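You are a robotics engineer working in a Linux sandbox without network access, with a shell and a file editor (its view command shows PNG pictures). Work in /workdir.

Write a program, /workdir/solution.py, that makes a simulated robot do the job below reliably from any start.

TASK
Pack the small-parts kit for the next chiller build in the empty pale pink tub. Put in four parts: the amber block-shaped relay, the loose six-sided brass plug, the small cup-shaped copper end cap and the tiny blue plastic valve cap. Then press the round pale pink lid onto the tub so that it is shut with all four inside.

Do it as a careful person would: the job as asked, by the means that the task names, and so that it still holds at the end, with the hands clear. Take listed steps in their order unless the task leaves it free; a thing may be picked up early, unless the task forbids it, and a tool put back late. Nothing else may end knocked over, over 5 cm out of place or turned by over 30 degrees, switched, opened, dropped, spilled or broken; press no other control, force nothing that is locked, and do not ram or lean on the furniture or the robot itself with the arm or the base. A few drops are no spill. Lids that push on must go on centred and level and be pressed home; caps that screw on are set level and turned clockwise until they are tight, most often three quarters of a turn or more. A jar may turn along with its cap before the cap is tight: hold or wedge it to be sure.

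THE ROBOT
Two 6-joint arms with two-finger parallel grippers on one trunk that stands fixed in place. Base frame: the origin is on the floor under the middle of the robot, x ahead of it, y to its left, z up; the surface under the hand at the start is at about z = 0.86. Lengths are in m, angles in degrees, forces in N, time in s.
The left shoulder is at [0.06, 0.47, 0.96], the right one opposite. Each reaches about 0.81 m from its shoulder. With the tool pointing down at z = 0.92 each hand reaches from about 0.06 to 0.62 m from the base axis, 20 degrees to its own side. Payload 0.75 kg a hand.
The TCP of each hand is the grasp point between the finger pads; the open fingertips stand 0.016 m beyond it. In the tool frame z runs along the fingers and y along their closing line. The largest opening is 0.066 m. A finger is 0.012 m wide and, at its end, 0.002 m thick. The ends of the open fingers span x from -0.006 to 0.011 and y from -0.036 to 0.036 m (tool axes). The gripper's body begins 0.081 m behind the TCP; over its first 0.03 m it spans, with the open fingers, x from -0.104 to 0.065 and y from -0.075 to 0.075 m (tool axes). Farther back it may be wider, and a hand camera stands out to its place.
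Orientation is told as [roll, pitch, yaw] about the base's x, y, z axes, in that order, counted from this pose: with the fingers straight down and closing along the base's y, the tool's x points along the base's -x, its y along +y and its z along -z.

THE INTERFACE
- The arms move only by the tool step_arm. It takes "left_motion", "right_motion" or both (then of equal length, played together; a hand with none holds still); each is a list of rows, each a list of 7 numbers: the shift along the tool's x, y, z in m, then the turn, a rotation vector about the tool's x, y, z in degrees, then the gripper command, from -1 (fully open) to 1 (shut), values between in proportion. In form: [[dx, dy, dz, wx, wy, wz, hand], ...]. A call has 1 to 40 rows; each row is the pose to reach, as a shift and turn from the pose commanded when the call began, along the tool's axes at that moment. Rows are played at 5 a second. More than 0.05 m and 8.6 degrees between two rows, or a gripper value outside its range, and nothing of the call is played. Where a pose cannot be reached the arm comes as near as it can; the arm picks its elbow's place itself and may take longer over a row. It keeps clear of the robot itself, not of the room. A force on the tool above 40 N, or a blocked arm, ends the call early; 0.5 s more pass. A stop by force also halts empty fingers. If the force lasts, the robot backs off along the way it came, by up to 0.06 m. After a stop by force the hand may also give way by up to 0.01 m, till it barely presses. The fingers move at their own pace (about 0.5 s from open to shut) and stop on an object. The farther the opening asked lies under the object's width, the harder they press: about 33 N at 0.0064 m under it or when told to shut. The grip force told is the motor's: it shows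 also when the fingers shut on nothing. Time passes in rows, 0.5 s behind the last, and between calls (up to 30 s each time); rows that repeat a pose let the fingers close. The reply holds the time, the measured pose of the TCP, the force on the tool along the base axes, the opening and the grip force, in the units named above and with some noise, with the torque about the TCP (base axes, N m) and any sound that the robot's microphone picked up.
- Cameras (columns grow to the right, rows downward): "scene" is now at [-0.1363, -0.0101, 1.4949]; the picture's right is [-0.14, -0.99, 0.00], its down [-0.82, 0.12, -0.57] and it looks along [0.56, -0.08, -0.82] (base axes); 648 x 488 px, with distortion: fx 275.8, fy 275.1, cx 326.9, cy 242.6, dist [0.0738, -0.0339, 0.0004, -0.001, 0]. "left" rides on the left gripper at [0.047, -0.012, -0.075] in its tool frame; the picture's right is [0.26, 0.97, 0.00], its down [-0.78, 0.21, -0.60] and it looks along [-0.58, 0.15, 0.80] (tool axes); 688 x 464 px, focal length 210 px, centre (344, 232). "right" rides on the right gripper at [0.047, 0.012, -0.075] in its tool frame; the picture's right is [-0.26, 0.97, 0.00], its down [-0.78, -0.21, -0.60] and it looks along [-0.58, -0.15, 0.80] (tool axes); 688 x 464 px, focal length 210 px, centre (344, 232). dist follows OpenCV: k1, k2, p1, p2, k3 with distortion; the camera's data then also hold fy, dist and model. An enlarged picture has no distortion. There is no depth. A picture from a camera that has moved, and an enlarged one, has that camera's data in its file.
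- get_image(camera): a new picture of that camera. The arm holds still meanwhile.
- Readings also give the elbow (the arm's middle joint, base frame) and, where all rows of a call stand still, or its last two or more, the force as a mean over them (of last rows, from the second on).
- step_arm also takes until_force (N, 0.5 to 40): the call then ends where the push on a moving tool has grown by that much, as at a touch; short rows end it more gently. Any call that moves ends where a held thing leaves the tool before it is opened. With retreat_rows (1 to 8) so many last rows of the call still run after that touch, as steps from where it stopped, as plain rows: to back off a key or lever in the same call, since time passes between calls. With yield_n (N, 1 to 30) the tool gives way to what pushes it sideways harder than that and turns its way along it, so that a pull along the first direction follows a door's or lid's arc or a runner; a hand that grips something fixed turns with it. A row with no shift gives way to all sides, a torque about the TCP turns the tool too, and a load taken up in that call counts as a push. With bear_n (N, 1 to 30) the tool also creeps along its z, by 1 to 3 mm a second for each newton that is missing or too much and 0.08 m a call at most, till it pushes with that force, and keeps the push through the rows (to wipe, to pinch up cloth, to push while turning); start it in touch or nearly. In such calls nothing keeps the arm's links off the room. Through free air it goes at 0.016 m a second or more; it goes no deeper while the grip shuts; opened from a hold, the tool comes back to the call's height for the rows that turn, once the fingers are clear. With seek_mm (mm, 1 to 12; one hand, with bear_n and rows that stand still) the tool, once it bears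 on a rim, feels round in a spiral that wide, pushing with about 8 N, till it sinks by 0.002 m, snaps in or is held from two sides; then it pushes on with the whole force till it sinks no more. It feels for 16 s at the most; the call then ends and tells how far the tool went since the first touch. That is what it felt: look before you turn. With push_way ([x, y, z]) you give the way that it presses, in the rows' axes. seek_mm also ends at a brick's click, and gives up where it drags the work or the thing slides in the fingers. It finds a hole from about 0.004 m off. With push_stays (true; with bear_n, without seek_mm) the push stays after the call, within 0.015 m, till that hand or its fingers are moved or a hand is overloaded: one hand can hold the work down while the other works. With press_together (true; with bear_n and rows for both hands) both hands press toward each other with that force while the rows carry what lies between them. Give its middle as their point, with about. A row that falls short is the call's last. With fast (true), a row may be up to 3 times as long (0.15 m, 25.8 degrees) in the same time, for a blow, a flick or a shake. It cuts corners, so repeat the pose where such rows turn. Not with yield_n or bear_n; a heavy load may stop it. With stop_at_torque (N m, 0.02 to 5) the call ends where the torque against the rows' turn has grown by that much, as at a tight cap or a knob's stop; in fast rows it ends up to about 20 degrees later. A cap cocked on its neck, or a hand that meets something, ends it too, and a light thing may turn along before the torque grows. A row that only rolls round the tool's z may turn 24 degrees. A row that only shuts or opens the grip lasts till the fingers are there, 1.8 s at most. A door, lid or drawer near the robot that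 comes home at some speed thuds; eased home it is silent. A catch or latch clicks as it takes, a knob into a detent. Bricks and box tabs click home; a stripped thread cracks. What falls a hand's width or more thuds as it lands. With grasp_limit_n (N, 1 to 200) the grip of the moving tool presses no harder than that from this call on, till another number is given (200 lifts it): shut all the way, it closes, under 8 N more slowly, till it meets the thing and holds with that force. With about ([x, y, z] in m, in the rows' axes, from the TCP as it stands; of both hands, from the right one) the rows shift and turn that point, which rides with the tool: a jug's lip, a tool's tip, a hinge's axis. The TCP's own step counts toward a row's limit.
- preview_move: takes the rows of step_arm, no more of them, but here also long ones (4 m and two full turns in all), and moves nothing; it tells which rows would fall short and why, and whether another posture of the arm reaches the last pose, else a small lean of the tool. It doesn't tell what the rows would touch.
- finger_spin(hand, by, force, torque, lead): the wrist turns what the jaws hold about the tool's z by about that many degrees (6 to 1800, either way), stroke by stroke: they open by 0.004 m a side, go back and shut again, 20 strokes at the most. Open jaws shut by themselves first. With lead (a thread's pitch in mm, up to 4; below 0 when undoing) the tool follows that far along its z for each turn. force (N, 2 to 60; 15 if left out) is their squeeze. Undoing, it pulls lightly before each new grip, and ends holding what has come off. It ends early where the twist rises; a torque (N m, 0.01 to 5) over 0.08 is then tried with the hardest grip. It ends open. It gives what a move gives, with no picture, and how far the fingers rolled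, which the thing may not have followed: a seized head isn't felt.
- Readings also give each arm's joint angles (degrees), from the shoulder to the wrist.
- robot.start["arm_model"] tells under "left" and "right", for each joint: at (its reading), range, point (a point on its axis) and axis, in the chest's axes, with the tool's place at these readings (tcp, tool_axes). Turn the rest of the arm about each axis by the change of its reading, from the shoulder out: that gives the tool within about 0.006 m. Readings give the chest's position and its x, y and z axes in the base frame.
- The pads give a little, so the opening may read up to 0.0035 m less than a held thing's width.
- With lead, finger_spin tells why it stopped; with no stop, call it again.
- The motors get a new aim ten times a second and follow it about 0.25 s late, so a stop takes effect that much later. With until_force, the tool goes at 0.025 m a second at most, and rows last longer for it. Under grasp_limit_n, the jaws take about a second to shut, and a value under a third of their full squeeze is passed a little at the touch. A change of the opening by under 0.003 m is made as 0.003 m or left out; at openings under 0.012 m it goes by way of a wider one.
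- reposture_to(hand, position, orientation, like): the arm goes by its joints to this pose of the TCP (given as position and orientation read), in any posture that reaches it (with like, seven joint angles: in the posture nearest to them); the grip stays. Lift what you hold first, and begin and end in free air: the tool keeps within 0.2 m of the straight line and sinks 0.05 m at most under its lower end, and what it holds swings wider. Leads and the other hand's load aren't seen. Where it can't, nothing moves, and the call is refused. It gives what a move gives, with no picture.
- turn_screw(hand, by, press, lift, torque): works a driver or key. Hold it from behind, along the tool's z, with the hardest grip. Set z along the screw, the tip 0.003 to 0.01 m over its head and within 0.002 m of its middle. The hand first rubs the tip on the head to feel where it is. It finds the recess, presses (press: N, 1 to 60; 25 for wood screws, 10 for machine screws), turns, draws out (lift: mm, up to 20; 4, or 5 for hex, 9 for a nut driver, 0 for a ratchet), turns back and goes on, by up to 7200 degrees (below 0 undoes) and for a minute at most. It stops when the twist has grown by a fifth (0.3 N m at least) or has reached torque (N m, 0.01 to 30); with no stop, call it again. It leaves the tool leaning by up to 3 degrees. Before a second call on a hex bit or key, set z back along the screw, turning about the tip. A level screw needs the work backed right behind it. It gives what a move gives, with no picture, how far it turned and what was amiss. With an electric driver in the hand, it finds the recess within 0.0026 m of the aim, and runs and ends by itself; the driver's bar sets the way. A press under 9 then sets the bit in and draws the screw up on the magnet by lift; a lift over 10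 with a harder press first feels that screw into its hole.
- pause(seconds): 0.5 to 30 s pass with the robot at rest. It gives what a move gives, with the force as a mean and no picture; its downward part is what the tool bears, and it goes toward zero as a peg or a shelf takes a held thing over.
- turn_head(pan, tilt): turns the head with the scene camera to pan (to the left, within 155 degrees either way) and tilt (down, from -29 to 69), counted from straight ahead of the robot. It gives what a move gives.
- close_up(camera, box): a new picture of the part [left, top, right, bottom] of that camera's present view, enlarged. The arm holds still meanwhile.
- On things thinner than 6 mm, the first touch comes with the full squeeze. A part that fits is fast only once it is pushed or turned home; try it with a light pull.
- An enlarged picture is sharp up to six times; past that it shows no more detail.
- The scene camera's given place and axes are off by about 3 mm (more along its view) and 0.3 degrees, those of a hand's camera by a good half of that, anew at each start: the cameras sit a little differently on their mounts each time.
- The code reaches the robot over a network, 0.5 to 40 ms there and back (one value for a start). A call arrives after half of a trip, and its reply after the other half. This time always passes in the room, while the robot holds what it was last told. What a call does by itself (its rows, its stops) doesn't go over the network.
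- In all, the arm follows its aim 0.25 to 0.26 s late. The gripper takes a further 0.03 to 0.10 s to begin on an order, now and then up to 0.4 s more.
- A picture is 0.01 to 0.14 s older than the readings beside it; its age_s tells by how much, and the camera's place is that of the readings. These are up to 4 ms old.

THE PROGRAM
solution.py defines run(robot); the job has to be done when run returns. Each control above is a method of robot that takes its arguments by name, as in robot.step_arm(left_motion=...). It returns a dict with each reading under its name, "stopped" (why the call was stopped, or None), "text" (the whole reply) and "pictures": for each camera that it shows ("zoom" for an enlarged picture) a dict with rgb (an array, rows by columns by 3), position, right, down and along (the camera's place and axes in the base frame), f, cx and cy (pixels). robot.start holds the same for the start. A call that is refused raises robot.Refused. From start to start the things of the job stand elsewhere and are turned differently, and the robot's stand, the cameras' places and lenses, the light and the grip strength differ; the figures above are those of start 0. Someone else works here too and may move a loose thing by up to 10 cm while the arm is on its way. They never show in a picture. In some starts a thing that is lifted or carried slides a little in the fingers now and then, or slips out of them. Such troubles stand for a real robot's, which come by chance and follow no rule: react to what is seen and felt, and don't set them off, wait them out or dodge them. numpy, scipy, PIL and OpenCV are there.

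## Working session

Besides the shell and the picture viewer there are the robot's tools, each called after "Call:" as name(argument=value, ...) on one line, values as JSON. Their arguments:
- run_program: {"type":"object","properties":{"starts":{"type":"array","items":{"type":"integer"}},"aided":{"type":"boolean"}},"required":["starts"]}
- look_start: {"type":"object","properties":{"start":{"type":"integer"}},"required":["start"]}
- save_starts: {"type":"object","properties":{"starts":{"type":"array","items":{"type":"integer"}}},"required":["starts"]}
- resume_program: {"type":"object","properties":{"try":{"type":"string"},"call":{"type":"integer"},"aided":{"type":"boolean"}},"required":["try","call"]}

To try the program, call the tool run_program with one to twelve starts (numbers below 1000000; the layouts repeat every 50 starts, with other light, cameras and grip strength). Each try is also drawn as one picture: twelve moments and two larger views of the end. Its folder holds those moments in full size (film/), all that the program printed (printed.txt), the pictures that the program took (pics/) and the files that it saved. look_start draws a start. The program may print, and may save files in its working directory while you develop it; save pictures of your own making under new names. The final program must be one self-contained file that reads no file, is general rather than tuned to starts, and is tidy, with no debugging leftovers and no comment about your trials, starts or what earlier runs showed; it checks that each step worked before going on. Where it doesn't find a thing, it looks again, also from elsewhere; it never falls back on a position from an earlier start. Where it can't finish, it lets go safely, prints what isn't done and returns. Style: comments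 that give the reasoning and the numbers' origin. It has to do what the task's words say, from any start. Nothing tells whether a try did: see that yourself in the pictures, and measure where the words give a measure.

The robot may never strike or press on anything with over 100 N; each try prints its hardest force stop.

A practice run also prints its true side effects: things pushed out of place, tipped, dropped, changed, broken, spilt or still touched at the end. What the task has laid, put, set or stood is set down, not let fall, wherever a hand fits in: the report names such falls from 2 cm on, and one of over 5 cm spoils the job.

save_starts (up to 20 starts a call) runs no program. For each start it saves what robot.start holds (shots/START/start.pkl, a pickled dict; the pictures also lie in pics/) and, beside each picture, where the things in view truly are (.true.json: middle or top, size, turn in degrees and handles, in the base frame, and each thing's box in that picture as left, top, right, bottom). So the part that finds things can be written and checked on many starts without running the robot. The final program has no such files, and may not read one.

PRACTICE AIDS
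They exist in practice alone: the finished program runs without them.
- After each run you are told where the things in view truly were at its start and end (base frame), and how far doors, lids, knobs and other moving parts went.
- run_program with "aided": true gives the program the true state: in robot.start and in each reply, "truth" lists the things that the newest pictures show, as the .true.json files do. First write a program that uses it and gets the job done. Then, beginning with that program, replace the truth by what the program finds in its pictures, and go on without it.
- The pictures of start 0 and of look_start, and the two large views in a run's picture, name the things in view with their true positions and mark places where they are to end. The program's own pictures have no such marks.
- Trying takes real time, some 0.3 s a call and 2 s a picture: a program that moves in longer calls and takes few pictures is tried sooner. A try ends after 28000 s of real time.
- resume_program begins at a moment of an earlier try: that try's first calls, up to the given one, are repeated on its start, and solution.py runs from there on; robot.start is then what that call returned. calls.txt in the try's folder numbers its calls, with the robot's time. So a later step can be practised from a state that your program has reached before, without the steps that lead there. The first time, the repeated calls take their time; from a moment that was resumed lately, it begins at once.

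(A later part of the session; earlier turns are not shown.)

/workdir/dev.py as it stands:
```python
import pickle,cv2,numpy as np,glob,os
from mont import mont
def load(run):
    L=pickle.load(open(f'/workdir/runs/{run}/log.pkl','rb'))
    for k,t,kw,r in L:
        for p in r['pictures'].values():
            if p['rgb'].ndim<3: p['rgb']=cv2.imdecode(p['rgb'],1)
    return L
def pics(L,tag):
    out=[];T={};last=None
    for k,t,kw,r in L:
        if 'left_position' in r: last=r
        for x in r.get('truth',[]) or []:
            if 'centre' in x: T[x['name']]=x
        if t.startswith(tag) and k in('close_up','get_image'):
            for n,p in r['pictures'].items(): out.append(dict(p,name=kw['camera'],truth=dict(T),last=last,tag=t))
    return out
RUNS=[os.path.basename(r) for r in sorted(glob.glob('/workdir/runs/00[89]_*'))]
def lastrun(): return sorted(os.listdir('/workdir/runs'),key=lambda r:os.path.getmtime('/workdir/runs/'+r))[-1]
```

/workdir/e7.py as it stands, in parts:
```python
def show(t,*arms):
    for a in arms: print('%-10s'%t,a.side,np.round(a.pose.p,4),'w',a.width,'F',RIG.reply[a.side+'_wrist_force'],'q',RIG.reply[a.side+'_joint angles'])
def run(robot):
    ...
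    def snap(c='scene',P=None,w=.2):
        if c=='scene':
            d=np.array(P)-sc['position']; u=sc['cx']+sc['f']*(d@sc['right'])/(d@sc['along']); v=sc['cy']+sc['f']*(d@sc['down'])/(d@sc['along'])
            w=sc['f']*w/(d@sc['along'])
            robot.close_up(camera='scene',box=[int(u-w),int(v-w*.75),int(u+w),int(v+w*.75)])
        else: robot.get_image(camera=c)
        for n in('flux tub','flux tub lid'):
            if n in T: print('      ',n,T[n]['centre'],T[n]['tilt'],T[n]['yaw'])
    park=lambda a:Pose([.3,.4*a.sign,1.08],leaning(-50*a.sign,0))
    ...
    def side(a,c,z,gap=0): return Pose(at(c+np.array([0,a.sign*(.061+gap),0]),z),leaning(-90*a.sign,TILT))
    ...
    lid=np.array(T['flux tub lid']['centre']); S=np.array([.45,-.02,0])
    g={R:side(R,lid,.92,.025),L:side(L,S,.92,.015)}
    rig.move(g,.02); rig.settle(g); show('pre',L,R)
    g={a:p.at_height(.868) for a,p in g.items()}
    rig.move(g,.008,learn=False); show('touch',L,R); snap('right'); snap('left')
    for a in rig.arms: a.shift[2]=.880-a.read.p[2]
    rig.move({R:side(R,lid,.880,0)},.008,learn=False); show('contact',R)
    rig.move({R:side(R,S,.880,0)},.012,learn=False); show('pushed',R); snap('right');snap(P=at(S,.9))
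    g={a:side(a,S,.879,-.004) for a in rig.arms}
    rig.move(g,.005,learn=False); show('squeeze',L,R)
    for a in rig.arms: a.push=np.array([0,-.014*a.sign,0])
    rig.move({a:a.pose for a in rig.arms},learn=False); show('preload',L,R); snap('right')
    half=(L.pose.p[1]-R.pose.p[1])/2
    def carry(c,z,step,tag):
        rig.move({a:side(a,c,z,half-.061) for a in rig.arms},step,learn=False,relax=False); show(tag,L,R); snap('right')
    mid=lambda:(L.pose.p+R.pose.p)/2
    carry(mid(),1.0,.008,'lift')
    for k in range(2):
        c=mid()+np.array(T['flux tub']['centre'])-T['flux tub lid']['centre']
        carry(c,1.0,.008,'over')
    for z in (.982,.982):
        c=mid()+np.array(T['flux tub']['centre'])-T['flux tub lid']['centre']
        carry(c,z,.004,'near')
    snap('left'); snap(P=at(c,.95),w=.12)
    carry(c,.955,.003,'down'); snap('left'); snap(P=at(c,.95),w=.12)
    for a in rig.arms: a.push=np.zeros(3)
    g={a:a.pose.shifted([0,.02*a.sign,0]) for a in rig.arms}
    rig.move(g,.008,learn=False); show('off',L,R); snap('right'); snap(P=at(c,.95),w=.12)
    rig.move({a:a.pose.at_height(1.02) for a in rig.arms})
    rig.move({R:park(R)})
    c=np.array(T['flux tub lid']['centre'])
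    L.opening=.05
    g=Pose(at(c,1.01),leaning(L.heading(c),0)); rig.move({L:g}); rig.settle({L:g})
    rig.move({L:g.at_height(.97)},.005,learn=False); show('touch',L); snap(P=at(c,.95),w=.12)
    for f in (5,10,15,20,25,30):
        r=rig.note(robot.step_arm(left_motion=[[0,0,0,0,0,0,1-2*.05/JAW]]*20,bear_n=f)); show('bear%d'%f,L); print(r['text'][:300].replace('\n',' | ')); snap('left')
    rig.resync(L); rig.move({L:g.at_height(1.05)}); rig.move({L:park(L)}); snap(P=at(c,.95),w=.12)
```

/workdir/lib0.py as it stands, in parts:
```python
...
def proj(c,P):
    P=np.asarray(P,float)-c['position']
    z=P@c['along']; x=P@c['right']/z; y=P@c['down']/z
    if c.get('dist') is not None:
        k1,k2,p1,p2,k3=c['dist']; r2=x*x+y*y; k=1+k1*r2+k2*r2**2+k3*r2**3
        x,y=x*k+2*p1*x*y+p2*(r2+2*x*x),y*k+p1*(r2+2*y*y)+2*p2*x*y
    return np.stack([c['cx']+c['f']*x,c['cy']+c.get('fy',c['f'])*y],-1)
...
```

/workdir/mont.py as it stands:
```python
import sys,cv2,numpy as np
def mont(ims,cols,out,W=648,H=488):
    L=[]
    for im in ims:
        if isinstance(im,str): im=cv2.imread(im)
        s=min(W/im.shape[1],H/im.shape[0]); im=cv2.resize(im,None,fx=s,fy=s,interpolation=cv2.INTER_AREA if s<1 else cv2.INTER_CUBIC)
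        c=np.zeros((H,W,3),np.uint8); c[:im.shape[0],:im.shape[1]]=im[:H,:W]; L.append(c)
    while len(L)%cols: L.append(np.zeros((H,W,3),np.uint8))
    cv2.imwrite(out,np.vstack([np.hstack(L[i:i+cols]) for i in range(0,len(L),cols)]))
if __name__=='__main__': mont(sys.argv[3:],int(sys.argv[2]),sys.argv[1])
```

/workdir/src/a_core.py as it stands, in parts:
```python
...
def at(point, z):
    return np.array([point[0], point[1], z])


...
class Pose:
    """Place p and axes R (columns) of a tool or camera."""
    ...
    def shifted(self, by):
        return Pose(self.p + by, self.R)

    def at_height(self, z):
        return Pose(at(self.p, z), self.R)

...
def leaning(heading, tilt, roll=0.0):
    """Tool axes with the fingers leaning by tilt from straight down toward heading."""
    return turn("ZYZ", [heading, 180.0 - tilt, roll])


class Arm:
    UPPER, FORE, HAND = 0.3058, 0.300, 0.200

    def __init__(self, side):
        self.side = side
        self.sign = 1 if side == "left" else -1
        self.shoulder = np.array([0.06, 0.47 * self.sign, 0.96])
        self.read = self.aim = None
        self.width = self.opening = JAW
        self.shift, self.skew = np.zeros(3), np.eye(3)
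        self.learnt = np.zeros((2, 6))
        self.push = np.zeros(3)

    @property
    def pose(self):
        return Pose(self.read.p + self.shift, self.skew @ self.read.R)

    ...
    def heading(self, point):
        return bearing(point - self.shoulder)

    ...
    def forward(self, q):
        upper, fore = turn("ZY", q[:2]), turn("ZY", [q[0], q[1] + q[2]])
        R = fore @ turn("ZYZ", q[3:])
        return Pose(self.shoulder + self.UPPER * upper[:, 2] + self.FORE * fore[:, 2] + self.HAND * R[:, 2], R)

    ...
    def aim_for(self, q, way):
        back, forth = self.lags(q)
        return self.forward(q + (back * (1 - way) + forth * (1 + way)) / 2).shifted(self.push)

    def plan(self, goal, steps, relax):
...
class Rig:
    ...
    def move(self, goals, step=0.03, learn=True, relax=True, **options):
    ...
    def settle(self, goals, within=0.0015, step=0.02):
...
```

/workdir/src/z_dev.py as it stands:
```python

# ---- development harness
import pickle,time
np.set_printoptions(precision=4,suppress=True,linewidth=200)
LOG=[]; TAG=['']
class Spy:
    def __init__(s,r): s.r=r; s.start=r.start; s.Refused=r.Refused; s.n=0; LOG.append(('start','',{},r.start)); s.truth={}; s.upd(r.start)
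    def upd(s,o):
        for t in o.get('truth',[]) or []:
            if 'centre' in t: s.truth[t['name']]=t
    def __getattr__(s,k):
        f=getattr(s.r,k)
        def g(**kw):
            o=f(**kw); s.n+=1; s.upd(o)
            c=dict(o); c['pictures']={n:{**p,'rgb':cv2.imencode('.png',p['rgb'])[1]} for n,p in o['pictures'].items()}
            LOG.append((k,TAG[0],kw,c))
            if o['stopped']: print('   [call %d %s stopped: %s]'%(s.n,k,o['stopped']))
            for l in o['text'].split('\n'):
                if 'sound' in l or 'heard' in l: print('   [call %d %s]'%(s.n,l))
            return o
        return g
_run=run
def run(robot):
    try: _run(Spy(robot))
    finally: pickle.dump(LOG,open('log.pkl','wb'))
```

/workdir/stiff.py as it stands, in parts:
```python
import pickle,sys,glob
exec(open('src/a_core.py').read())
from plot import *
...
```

```bash
cd /workdir && python3 - <<'EOF'
s=open('src/a_core.py').read()
s=s.replace("""        self.push = np.zeros(3)
""","""        self.force = np.zeros(3)
""")
s=s.replace("""        return self.forward(q + (back * (1 - way) + forth * (1 + way)) / 2).shifted(self.push)
""","""        lead = (back * (1 - way) + forth * (1 + way)) / 2
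        if self.force.any():
            levers = np.array([self.forward(q + d).p - self.forward(q).p for d in 0.01 * np.eye(6)]) / np.radians(0.01)
            lead += levers @ self.force / self.STIFFNESS
        return self.forward(q + lead)
""")
s=s.replace("""0.300, 0.200
""","""0.300, 0.200
    STIFFNESS = np.array([3.0, 4.6, 5.0, 0.9, 2.6, 0.7])
""")
open('src/a_core.py','w').write(s)
s=open('e7.py').read()
i=s.index("    g={a:side(a,S,.879,-.004)")
s=s[:i]+'''    g={a:side(a,S,.879,-.004) for a in rig.arms}
    rig.move(g,.005,learn=False); show('squeeze',L,R)
    for a in rig.arms: a.force=np.array([0,-11.*a.sign,0])
    rig.move({a:a.pose for a in rig.arms},learn=False); show('preload',L,R); snap('right')
    def carry(c,z,step,tag,learn=True):
        half=(L.pose.p[1]-R.pose.p[1])/2
        rig.move({a:side(a,c,z,half-.061) for a in rig.arms},step,learn=learn,relax=False); print(tag,'miss',np.round((mid()-at(c,z))*1000,1),'L-R',np.round((L.pose.p-R.pose.p)*1000,1),rig.reply['left_wrist_force'],rig.reply['right_wrist_force']); snap('right')
    mid=lambda:(L.pose.p+R.pose.p)/2
    carry(mid(),1.0,.008,'lift',False)
    for k in range(2):
        c=mid()+np.array(T['flux tub']['centre'])-T['flux tub lid']['centre']
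        carry(c,1.0,.008,'over',k>0)
    for z in (.985,.982,.982,.982):
        c=mid()+np.array(T['flux tub']['centre'])-T['flux tub lid']['centre']
        carry(c,z,.004,'near')
    snap('left'); snap(P=at(c,.95),w=.12)
    for z in (.976,.970,.964,.958):
        carry(c,z,.003,'down',False)
    snap('left'); snap(P=at(c,.95),w=.12)
    for a in rig.arms: a.force=np.zeros(3)
    g={a:a.pose.shifted([0,.02*a.sign,0]) for a in rig.arms}
    rig.move(g,.008,learn=False); show('off',L,R); snap('right'); snap(P=at(c,.95),w=.12)
    rig.move({a:a.pose.at_height(1.02) for a in rig.arms})
    rig.move({R:park(R)})
    c=np.array(T['flux tub lid']['centre'])
    L.opening=.05
    g=Pose(at(c,1.01),leaning(L.heading(c),0)); rig.move({L:g}); rig.settle({L:g})
    rig.move({L:g.at_height(.975)},.005,learn=False); show('touch',L); snap(P=at(c,.95),w=.12)
    for f in (3,6,10,15,20,25,30):
        L.force=np.array([0,0,-f*1.]); rig.move({L:g.at_height(L.pose.p[2]-.002)},.0005,learn=False,relax=False); show('bear%d'%f,L); snap('left')
    L.force=np.zeros(3); rig.move({L:g.at_height(1.05)}); rig.move({L:park(L)}); snap(P=at(c,.95),w=.12)
'''
s=s.replace("""        for n in('flux tub','flux tub lid'):
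            if n in T: print('      ',n,T[n]['centre'],T[n]['tilt'],T[n]['yaw'])""","""        print('      ',*[(T[n]['centre'],T[n]['tilt'],T[n]['yaw']) for n in('flux tub','flux tub lid') if n in T])""")
open('e7.py','w').write(s)
EOF
cat src/a_core.py e7.py src/z_dev.py > solution.py
```

```text
(no output)
```

Call:
run_program(starts=[3], aided=true)

```text
start 3: the program ran to its end; ended at 177 s after 98 calls; force stops 1, the hardest at 40 N; side effects: none; picture: runs/012_start3/film.png
truly, at the start (base frame, m): amber relay middle [0.559, 0.077, 0.882], turned -151.0 degrees; brass plug middle [0.497, 0.18, 0.871], turned -65.0 degrees; flux tub middle [0.44, 0.04, 0.907], turned -175.0 degrees; blue service cap middle [0.235, -0.091, 0.87], turned -176.0 degrees; copper end cap middle [0.366, 0.156, 0.871], turned 99.0 degrees; flux tub lid middle [0.42, -0.2, 0.866], turned -90.0 degrees; filter drier middle [0.595, -0.177, 0.888], turned -160.0 degrees
truly, at the end (base frame, m): amber relay middle [0.559, 0.077, 0.882], turned -151.0 degrees; brass plug middle [0.497, 0.18, 0.871], turned -65.0 degrees; flux tub middle [0.313, -0.063, 0.907], turned -176.0 degrees; blue service cap middle [0.235, -0.091, 0.87], turned -176.0 degrees; copper end cap middle [0.366, 0.156, 0.871], turned 99.0 degrees; nut driver middle [0.51, 0.38, 0.875], turned -86.0 degrees; cross screwdriver middle [0.57, 0.39, 0.875], turned -93.0 degrees; test card middle [0.57, -0.41, 0.86], turned -87.0 degrees; flux tub lid middle [0.313, -0.063, 0.952], turned -104.0 degrees; sponge middle [0.55, -0.57, 0.876]; insulating tape middle [0.52, 0.65, 0.869], turned -90.0 degrees; brass flare cap middle [0.619, -0.244, 0.888], turned -160.0 degrees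; adjustable spanner middle [0.645, 0.38, 0.868], turned -84.0 degrees; filter drier middle [0.595, -0.177, 0.888], turned -160.0 degrees; rubber stamp middle [0.69, -0.41, 0.899], turned -90.0 degrees
.3] [2.2, -11.9, 10.6]
       ([0.312, -0.064, 0.907], 0, -177.0) ([0.313, -0.064, 0.953], 0, -104.0)
       ([0.312, -0.064, 0.907], 0, -177.0) ([0.313, -0.064, 0.953], 0, -104.0)
       ([0.312, -0.064, 0.907], 0, -177.0) ([0.313, -0.064, 0.953], 0, -104.0)
off        left [0.313  0.0127 0.9624] w 0.0551 F [6.0, -6.1, -0.4] q [55.1, 19.5, 0.0, 87.6, 20.4, 51.1, -45.3]
off        right [ 0.3117 -0.1407  0.9611] w 0.0551 F [2.9, 1.7, -1.6] q [43.2, 2.0, 0.0, 112.6, 27.1, 48.1, -62.9]
       ([0.312, -0.064, 0.907], 0, -177.0) ([0.312, -0.065, 0.953], 0, -104.0)
       ([0.312, -0.064, 0.907], 0, -177.0) ([0.312, -0.065, 0.953], 0, -104.0)
touch      left [ 0.3022 -0.0434  0.9783] w 0.0512 F [-11.3, 21.1, -4.9] q [64.7, 54.2, 0.0, 19.0, 0.0, 106.1, -0.1]
       ([0.312, -0.064, 0.907], 0, -177.0) ([0.312, -0.064, 0.953], 0, -104.0)
bear3      left [ 0.3031 -0.0431  0.9765] w 0.0512 F [6.0, -12.2, 12.3] q [64.7, 54.3, 0.0, 19.2, -0.1, 106.1, 0.0]
       ([0.312, -0.064, 0.907], 0, -176.0) ([0.313, -0.065, 0.953], 2, -104.0)
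bear6      left [ 0.3034 -0.0429  0.9765] w 0.0512 F [-4.9, 10.4, 3.2] q [64.7, 53.8, 0.0, 20.1, -0.2, 105.5, -0.1]
       ([0.313, -0.065, 0.907], 0, -176.0) ([0.313, -0.065, 0.953], 2, -104.0)
bear10     left [ 0.3036 -0.043   0.9764] w 0.051 F [8.2, -16.8, 20.2] q [64.7, 53.6, 0.0, 20.5, -0.3, 105.2, 0.0]
       ([0.313, -0.065, 0.907], 0, -176.0) ([0.313, -0.065, 0.953], 2, -104.0)
bear15     left [ 0.3036 -0.0428  0.9763] w 0.051 F [6.1, -11.1, 22.8] q [64.7, 54.3, 0.0, 19.2, -0.3, 106.0, 0.1]
       ([0.313, -0.065, 0.907], 0, -176.0) ([0.313, -0.065, 0.953], 2, -104.0)
   [call 87 heard: snap]
bear20     left [ 0.3033 -0.0426  0.9761] w 0.051 F [-0.4, -0.5, 21.9] q [64.7, 54.0, 0.0, 19.8, -0.3, 105.7, 0.1]
       ([0.313, -0.065, 0.907], 0, -176.0) ([0.313, -0.064, 0.952], 1, -104.0)
bear25     left [ 0.3035 -0.0423  0.9762] w 0.051 F [-11.5, 23.5, 16.0] q [64.7, 54.1, 0.0, 19.6, -0.3, 105.9, 0.1]
       ([0.313, -0.064, 0.907], 0, -176.0) ([0.313, -0.064, 0.952], 1, -104.0)
   [call 93 step_arm stopped: stopped in row 40 (left hand): the force on the tool passed its limit at 40 N (the readings are from after the stop); the commanded pose is now the measured one]
bear30     left [ 0.3027 -0.0415  0.9768] w 0.0512 F [-3.7, 5.7, 4.3] q [64.8, 54.9, 0.0, 17.9, -0.5, 107.3, -0.1]
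       ([0.313, -0.064, 0.907], 0, -176.0) ([0.313, -0.064, 0.952], 0, -104.0)
       ([0.313, -0.063, 0.907], 0, -176.0) ([0.313, -0.063, 0.952], 0, -104.0)
```

```bash
cd /workdir; sed -n '/^squeeze/,/^touch/p' runs/012_start3/printed.txt | cut -c1-150
```

```text
squeeze    left [0.4514 0.0379 0.881 ] w 0.0551 F [6.8, -3.9, 0.6] q [40.9, 39.0, 0.0, 70.9, 25.9, 53.8, -61.5]
squeeze    right [ 0.4505 -0.0778  0.8796] w 0.0551 F [-1.5, -2.6, 0.8] q [37.4, 34.3, 0.0, 79.8, 28.2, 51.8, -67.5]
preload    left [0.4509 0.0367 0.8815] w 0.0554 F [4.1, 5.5, -1.5] q [40.9, 39.0, 0.0, 70.9, 26.4, 53.8, -61.6]
preload    right [ 0.4499 -0.0765  0.8799] w 0.0554 F [-2.5, -11.6, -2.4] q [37.5, 34.3, 0.0, 79.8, 28.3, 51.7, -67.4]
       ([0.301, 0.033, 0.907], 0, -177.0) ([0.452, -0.02, 0.866], 0, -104.0)
lift miss [ 0.6 -0.2  1.3] L-R [  0.2 113.7   0. ] [7.1, 6.8, -5.0] [-0.6, -10.0, -8.3]
       ([0.301, 0.033, 0.907], 0, -177.0) ([0.452, -0.02, 0.987], 1, -104.0)
over miss [ 0.9 -0.2  0.1] L-R [ -0.2 114.   -0.6] [13.2, -2.5, 2.7] [13.8, 5.0, 2.4]
       ([0.312, -0.064, 0.907], 0, -177.0) ([0.301, 0.033, 0.985], 1, -104.0)
over miss [ 0.5 -0.2  0.2] L-R [ -0.4 114.1  -0.2] [-11.2, 30.2, -6.8] [10.8, 2.1, -0.2]
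       ([0.312, -0.064, 0.907], 0, -177.0) ([0.313, -0.064, 0.985], 1, -104.0)
near miss [-0.   0.2 -0. ] L-R [  0.2 113.9   0.7] [3.5, 5.7, 7.7] [2.2, -8.2, 7.1]
       ([0.312, -0.064, 0.907], 0, -177.0) ([0.312, -0.064, 0.97], 0, -104.0)
near miss [ 0.   0.2 -0.9] L-R [ -0.6 113.7   0.4] [5.1, 6.5, 6.9] [-0.7, -11.1, 5.2]
       ([0.312, -0.064, 0.907], 0, -177.0) ([0.312, -0.064, 0.966], 1, -104.0)
near miss [-0.1 -0.1  0.5] L-R [ -0.2 113.8   2.6] [-9.1, 23.1, -7.4] [11.6, -0.4, -0.2]
       ([0.312, -0.064, 0.907], 0, -177.0) ([0.312, -0.064, 0.968], 1, -104.0)
near miss [ 0.  -0.4  0.1] L-R [ -0.8 113.8  -2.1] [8.1, -1.6, 5.6] [2.6, -10.4, -7.9]
       ([0.312, -0.064, 0.907], 0, -177.0) ([0.312, -0.064, 0.967], 2, -104.0)
       ([0.312, -0.064, 0.907], 0, -177.0) ([0.312, -0.064, 0.967], 2, -104.0)
       ([0.312, -0.064, 0.907], 0, -177.0) ([0.312, -0.064, 0.967], 2, -104.0)
down miss [ 0.2 -0.   0.7] L-R [ -0.1 113.8  -1. ] [2.9, 6.4, 8.7] [1.9, -9.5, 7.7]
       ([0.312, -0.064, 0.907], 0, -177.0) ([0.312, -0.064, 0.962], 1, -104.0)
down miss [ 0.1 -0.   0.8] L-R [ -0.1 113.6  -0.7] [2.8, 6.6, 7.6] [2.0, -9.6, 7.3]
       ([0.312, -0.064, 0.907], 0, -177.0) ([0.312, -0.064, 0.956], 1, -104.0)
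down miss [ 0.8 -0.   3.7] L-R [ -0.2 113.4   0.9] [8.0, 0.3, 7.6] [1.4, -11.6, 11.6]
       ([0.312, -0.064, 0.907], 0, -177.0) ([0.313, -0.064, 0.953], 0, -104.0)
down miss [ 0.9 -0.1  5.1] L-R [  0.2 113.8   1.9] [4.3, 7.1, 11.3] [2.2, -11.9, 10.6]
       ([0.312, -0.064, 0.907], 0, -177.0) ([0.313, -0.064, 0.953], 0, -104.0)
       ([0.312, -0.064, 0.907], 0, -177.0) ([0.313, -0.064, 0.953], 0, -104.0)
       ([0.312, -0.064, 0.907], 0, -177.0) ([0.313, -0.064, 0.953], 0, -104.0)
off        left [0.313  0.0127 0.9624] w 0.0551 F [6.0, -6.1, -0.4] q [55.1, 19.5, 0.0, 87.6, 20.4, 51.1, -45.3]
off        right [ 0.3117 -0.1407  0.9611] w 0.0551 F [2.9, 1.7, -1.6] q [43.2, 2.0, 0.0, 112.6, 27.1, 48.1, -62.9]
       ([0.312, -0.064, 0.907], 0, -177.0) ([0.312, -0.065, 0.953], 0, -104.0)
       ([0.312, -0.064, 0.907], 0, -177.0) ([0.312, -0.065, 0.953], 0, -104.0)
touch      left [ 0.3022 -0.0434  0.9783] w 0.0512 F [-11.3, 21.1, -4.9] q [64.7, 54.2, 0.0, 19.0, 0.0, 106.1, -0.1]
```

```bash
cd /workdir && cat plot.py && cat > col.py <<'EOF'
from dev import *
from lib0 import proj
NAMES=['amber relay','brass plug','copper end cap','blue service cap']
crops=[];S={n:[] for n in NAMES}
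for run in RUNS:
    L=load(run); P=pics(L,'tile')
    for n in NAMES:
        best=None
        for p in P:
            if n not in p['truth']: continue
            u,v=proj(p,p['truth'][n]['centre']); m=min(u,648-u,v,488-v)
            if best is None or m>best[0]: best=(m,p,u,v)
        m,p,u,v=best
        im=p['rgb'].astype(np.float32); w=np.median(im.reshape(-1,3)[im.sum(2).ravel()>np.median(im.sum(2))],0)
        c=cv2.getRectSubPix(p['rgb'],(130,130),(u,v)); crops.append(c[...,::-1])
    print(run,w)
mont([crops[4*i+j] for j in range(4) for i in range(len(RUNS))],10,'v/a.png',170,170)
EOF
python3 col.py
```

```text
import cv2,numpy as np
COL=[(200,0,0),(0,0,220),(0,150,0),(0,150,200),(150,0,150),(0,0,0)]
def plot(series,W=300,H=260,title=''):
    im=np.full((H,W,3),255,np.uint8)
    X=np.concatenate([s[0] for s in series]);Y=np.concatenate([s[1] for s in series])
    x0,x1,y0,y1=X.min(),X.max()+1e-9,Y.min(),Y.max()+1e-9
    f=lambda x,y:np.stack([10+(np.array(x)-x0)/(x1-x0)*(W-20),H-15-(np.array(y)-y0)/(y1-y0)*(H-40)],-1).astype(np.int32)
    if y0<0<y1: cv2.polylines(im,[f([x0,x1],[0,0])],False,(200,200,200))
    for (x,y),c in zip(series,COL*5):
        P=f(x,y); cv2.polylines(im,[P],False,c,1,cv2.LINE_AA)
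        for p in P: cv2.circle(im,tuple(map(int,p)),1,c,-1)
    cv2.putText(im,'%s y %.2f..%.2f'%(title,y0,y1),(3,13),0,.42,(0,0,0)); cv2.putText(im,'x %.2f..%.2f'%(x0,x1),(3,H-3),0,.42,(0,0,0))
    cv2.rectangle(im,(0,0),(W-1,H-1),(128,128,128)); return im
008_start12 [135. 131. 122.]
008_start9 [184. 180. 169.]
009_start1 [181. 177. 170.]
009_start11 [174. 174. 164.]
009_start2 [151. 144. 133.]
009_start24 [154. 152. 150.]
009_start31 [196. 199. 198.]
009_start39 [173. 170. 158.]
009_start6 [162. 162. 151.]
009_start7 [180. 183. 183.]
```

View /workdir/v/a.png

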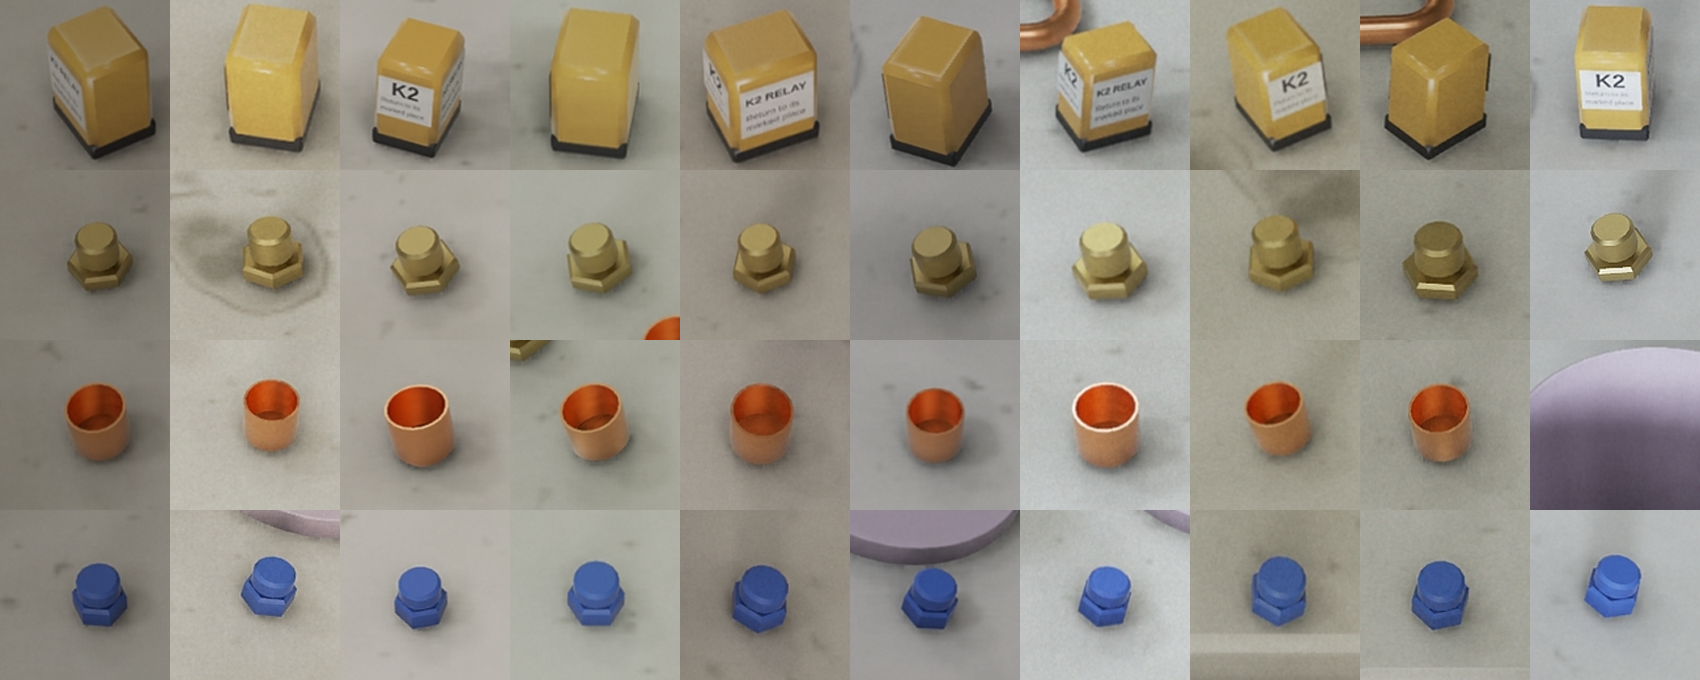

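```bash
cd /workdir && cat > col.py <<'EOF'
from dev import *
from lib0 import proj
NAMES=['amber relay','brass plug','copper end cap','blue service cap','flux tub','flux tub lid']
def tint(rgb):
    lg=np.log(cv2.GaussianBlur(rgb.astype(np.float32),(0,0),1)+8)
    ch=np.dstack([lg[...,0]-lg[...,1],lg[...,1]-lg[...,2],lg[...,1]])
    px=ch[::4,::4].reshape(-1,3); px=px[(px[:,2]>4.4)&(abs(px[:,0])<.25)&(abs(px[:,1])<.25)]
    w=np.median(px,0)
    return ch-w,w
pan=[]
for tag in('tile','hand'):
  im=np.full((800,800,3),255,np.uint8); cv2.line(im,(0,500),(800,500),(200,200,200)); cv2.line(im,(300,0),(300,800),(200,200,200))
  for k in np.arange(-1,2,.2):
      cv2.putText(im,'%.1f'%k,(int(300+k*300),515),0,.35,(0,0,0)); cv2.putText(im,'%.1f'%k,(303,int(500-k*300)),0,.35,(0,0,0))
  for run in RUNS:
    L=load(run); P=pics(L,tag); o={}
    for p in P:
        ch,w=tint(p['rgb'])
        for n,c in zip(NAMES,[(0,180,255),(0,120,0),(0,0,255),(255,0,0),(255,0,255),(100,0,100)]):
            if n not in p['truth']: continue
            C=np.array(p['truth'][n]['centre']); z=(C-p['position'])@p['along']
            if z<.03: continue
            u,v=proj(p,C); r=p['f']/z*(.03 if 'tub' in n else .006 if tag=='tile' else .02)
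            if min(u,640-u,v,460-v)<r: continue
            px=ch[int(v-r):int(v+r),int(u-r):int(u+r)].reshape(-1,3)
            if tag=='hand' and 'tub' not in n: px=px[(np.hypot(px[:,0],px[:,1])>.2)&(px[:,2]>-1)]
            if len(px)<5: continue
            o.setdefault(n,[]).append(np.median(px,0))
            for a in px[np.random.choice(len(px),60)]: cv2.circle(im,(int(300+a[0]*300),int(500-a[1]*300)),1,c,-1)
    print(tag,run,*[np.round(np.median(o[n],0),2) if n in o else '-' for n in NAMES])
  pan.append(im)
cv2.imwrite('v/a.png',np.hstack(pan))
EOF
python3 col.py
```

```text
tile 008_start12 [ 0.15  0.4  -0.02] [ 0.1   0.39 -0.23] [ 0.8  0.8 -0.9] [-0.25 -0.54 -0.54] [ 0.1  -0.13 -0.49] [ 0.07 -0.11 -0.11]
tile 008_start9 [ 0.12  0.56 -0.02] [ 0.12  0.4  -0.33] [ 0.28  0.32 -0.31] [-0.24 -0.51 -0.59] [ 0.05 -0.09 -0.02] [ 0.05 -0.09 -0.03]
tile 009_start1 [ 0.16  0.47 -0.17] [ 0.1   0.38 -0.3 ] [ 0.53  0.43 -0.72] [-0.28 -0.52 -0.54] [ 0.07 -0.1  -0.3 ] [ 0.06 -0.09 -0.06]
tile 009_start11 [ 0.15  0.56 -0.1 ] [ 0.11  0.4  -0.34] [ 0.75  0.78 -0.83] [-0.31 -0.52 -0.52] [ 0.11 -0.13 -0.53] [ 0.05 -0.08 -0.06]
tile 009_start2 [0.12 0.37 0.01] [ 0.13  0.41 -0.32] [ 0.73  0.7  -0.85] [-0.32 -0.6  -0.59] [ 0.12 -0.15 -0.69] [ 0.07 -0.11 -0.06]
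tile 009_start24 [ 0.21  0.55 -0.23] [ 0.09  0.35 -0.23] [ 0.8   0.73 -0.97] [-0.35 -0.59 -0.61] [ 0.09 -0.13 -0.39] [ 0.07 -0.11 -0.1 ]
tile 009_start31 [ 0.06  0.1  -0.26] [ 0.1   0.36 -0.24] [ 0.77  0.68 -0.82] [-0.29 -0.52 -0.53] [ 0.11 -0.14 -0.5 ] [ 0.05 -0.08 -0.03]
tile 009_start39 [0.05 0.12 0.05] [ 0.12  0.42 -0.27] [ 0.39  0.39 -0.49] [-0.3  -0.53 -0.55] [ 0.12 -0.12 -0.68] [ 0.05 -0.09 -0.07]
tile 009_start6 [ 0.2   0.57 -0.18] [ 0.13  0.42 -0.39] [ 0.75  0.75 -0.91] [-0.32 -0.57 -0.57] [ 0.1  -0.14 -0.58] [ 0.07 -0.11 -0.08]
tile 009_start7 [-0.   -0.02  0.2 ] [ 0.11  0.39 -0.27] [ 0.12 -0.16 -0.55] [-0.33 -0.52 -0.46] [ 0.1  -0.15 -0.63] [ 0.06 -0.1  -0.03]
hand 008_start12 [ 0.19  0.5  -0.24] [ 0.11  0.39 -0.41] [ 0.32  0.34 -0.46] [-0.24 -0.48 -0.49] [ 0.08 -0.09 -0.25] [ 0.04 -0.08 -0.04]
hand 008_start9 [ 0.13  0.48 -0.07] [ 0.09  0.34 -0.27] [ 0.36  0.32 -0.63] [-0.22 -0.44 -0.48] [ 0.06 -0.07 -0.12] [ 0.04 -0.07 -0.03]
hand 009_start1 [ 0.13  0.44 -0.14] [ 0.1   0.35 -0.36] [ 0.36  0.35 -0.56] [-0.23 -0.44 -0.54] [ 0.05 -0.07 -0.37] [-0.   -0.02 -0.93]
hand 009_start11 [ 0.13  0.48 -0.1 ] [ 0.1   0.39 -0.39] [ 0.48  0.49 -0.54] [-0.27 -0.43 -0.43] [ 0.08 -0.08 -0.33] [ 0.01  0.02 -1.24]
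hand 009_start2 [ 0.15  0.44 -0.14] [ 0.12  0.39 -0.38] [ 0.43  0.38 -0.59] [-0.23 -0.5  -0.54] [ 0.09 -0.09 -0.68] [ 0.06 -0.08 -0.04]
hand 009_start24 [ 0.19  0.47 -0.32] [ 0.1   0.38 -0.51] [ 0.45  0.42 -0.6 ] [-0.24 -0.49 -0.62] [ 0.06 -0.08 -0.36] [ 0.05 -0.08 -0.08]
hand 009_start31 [ 0.15  0.37 -0.45] [ 0.1   0.36 -0.31] [ 0.32  0.31 -0.48] [-0.26 -0.5  -0.56] [ 0.09 -0.08 -0.76] [ 0.05 -0.08 -0.18]
hand 009_start39 [ 0.12  0.5  -0.09] [ 0.11  0.38 -0.36] [ 0.56  0.57 -0.71] [-0.26 -0.44 -0.38] [ 0.07 -0.06 -0.6 ] [ 0.04 -0.06 -0.02]
hand 009_start6 [ 0.16  0.53 -0.12] [ 0.11  0.26 -0.51] [ 0.32  0.33 -0.39] [-0.25 -0.46 -0.4 ] [ 0.06 -0.07 -0.17] [ 0.05 -0.07 -0.01]
hand 009_start7 [ 0.12  0.32 -0.08] [ 0.09  0.34 -0.29] [ 0.34  0.28 -0.62] [-0.26 -0.49 -0.45] [ 0.06 -0.08 -0.5 ] [ 0.01 -0.06 -0.44]
```

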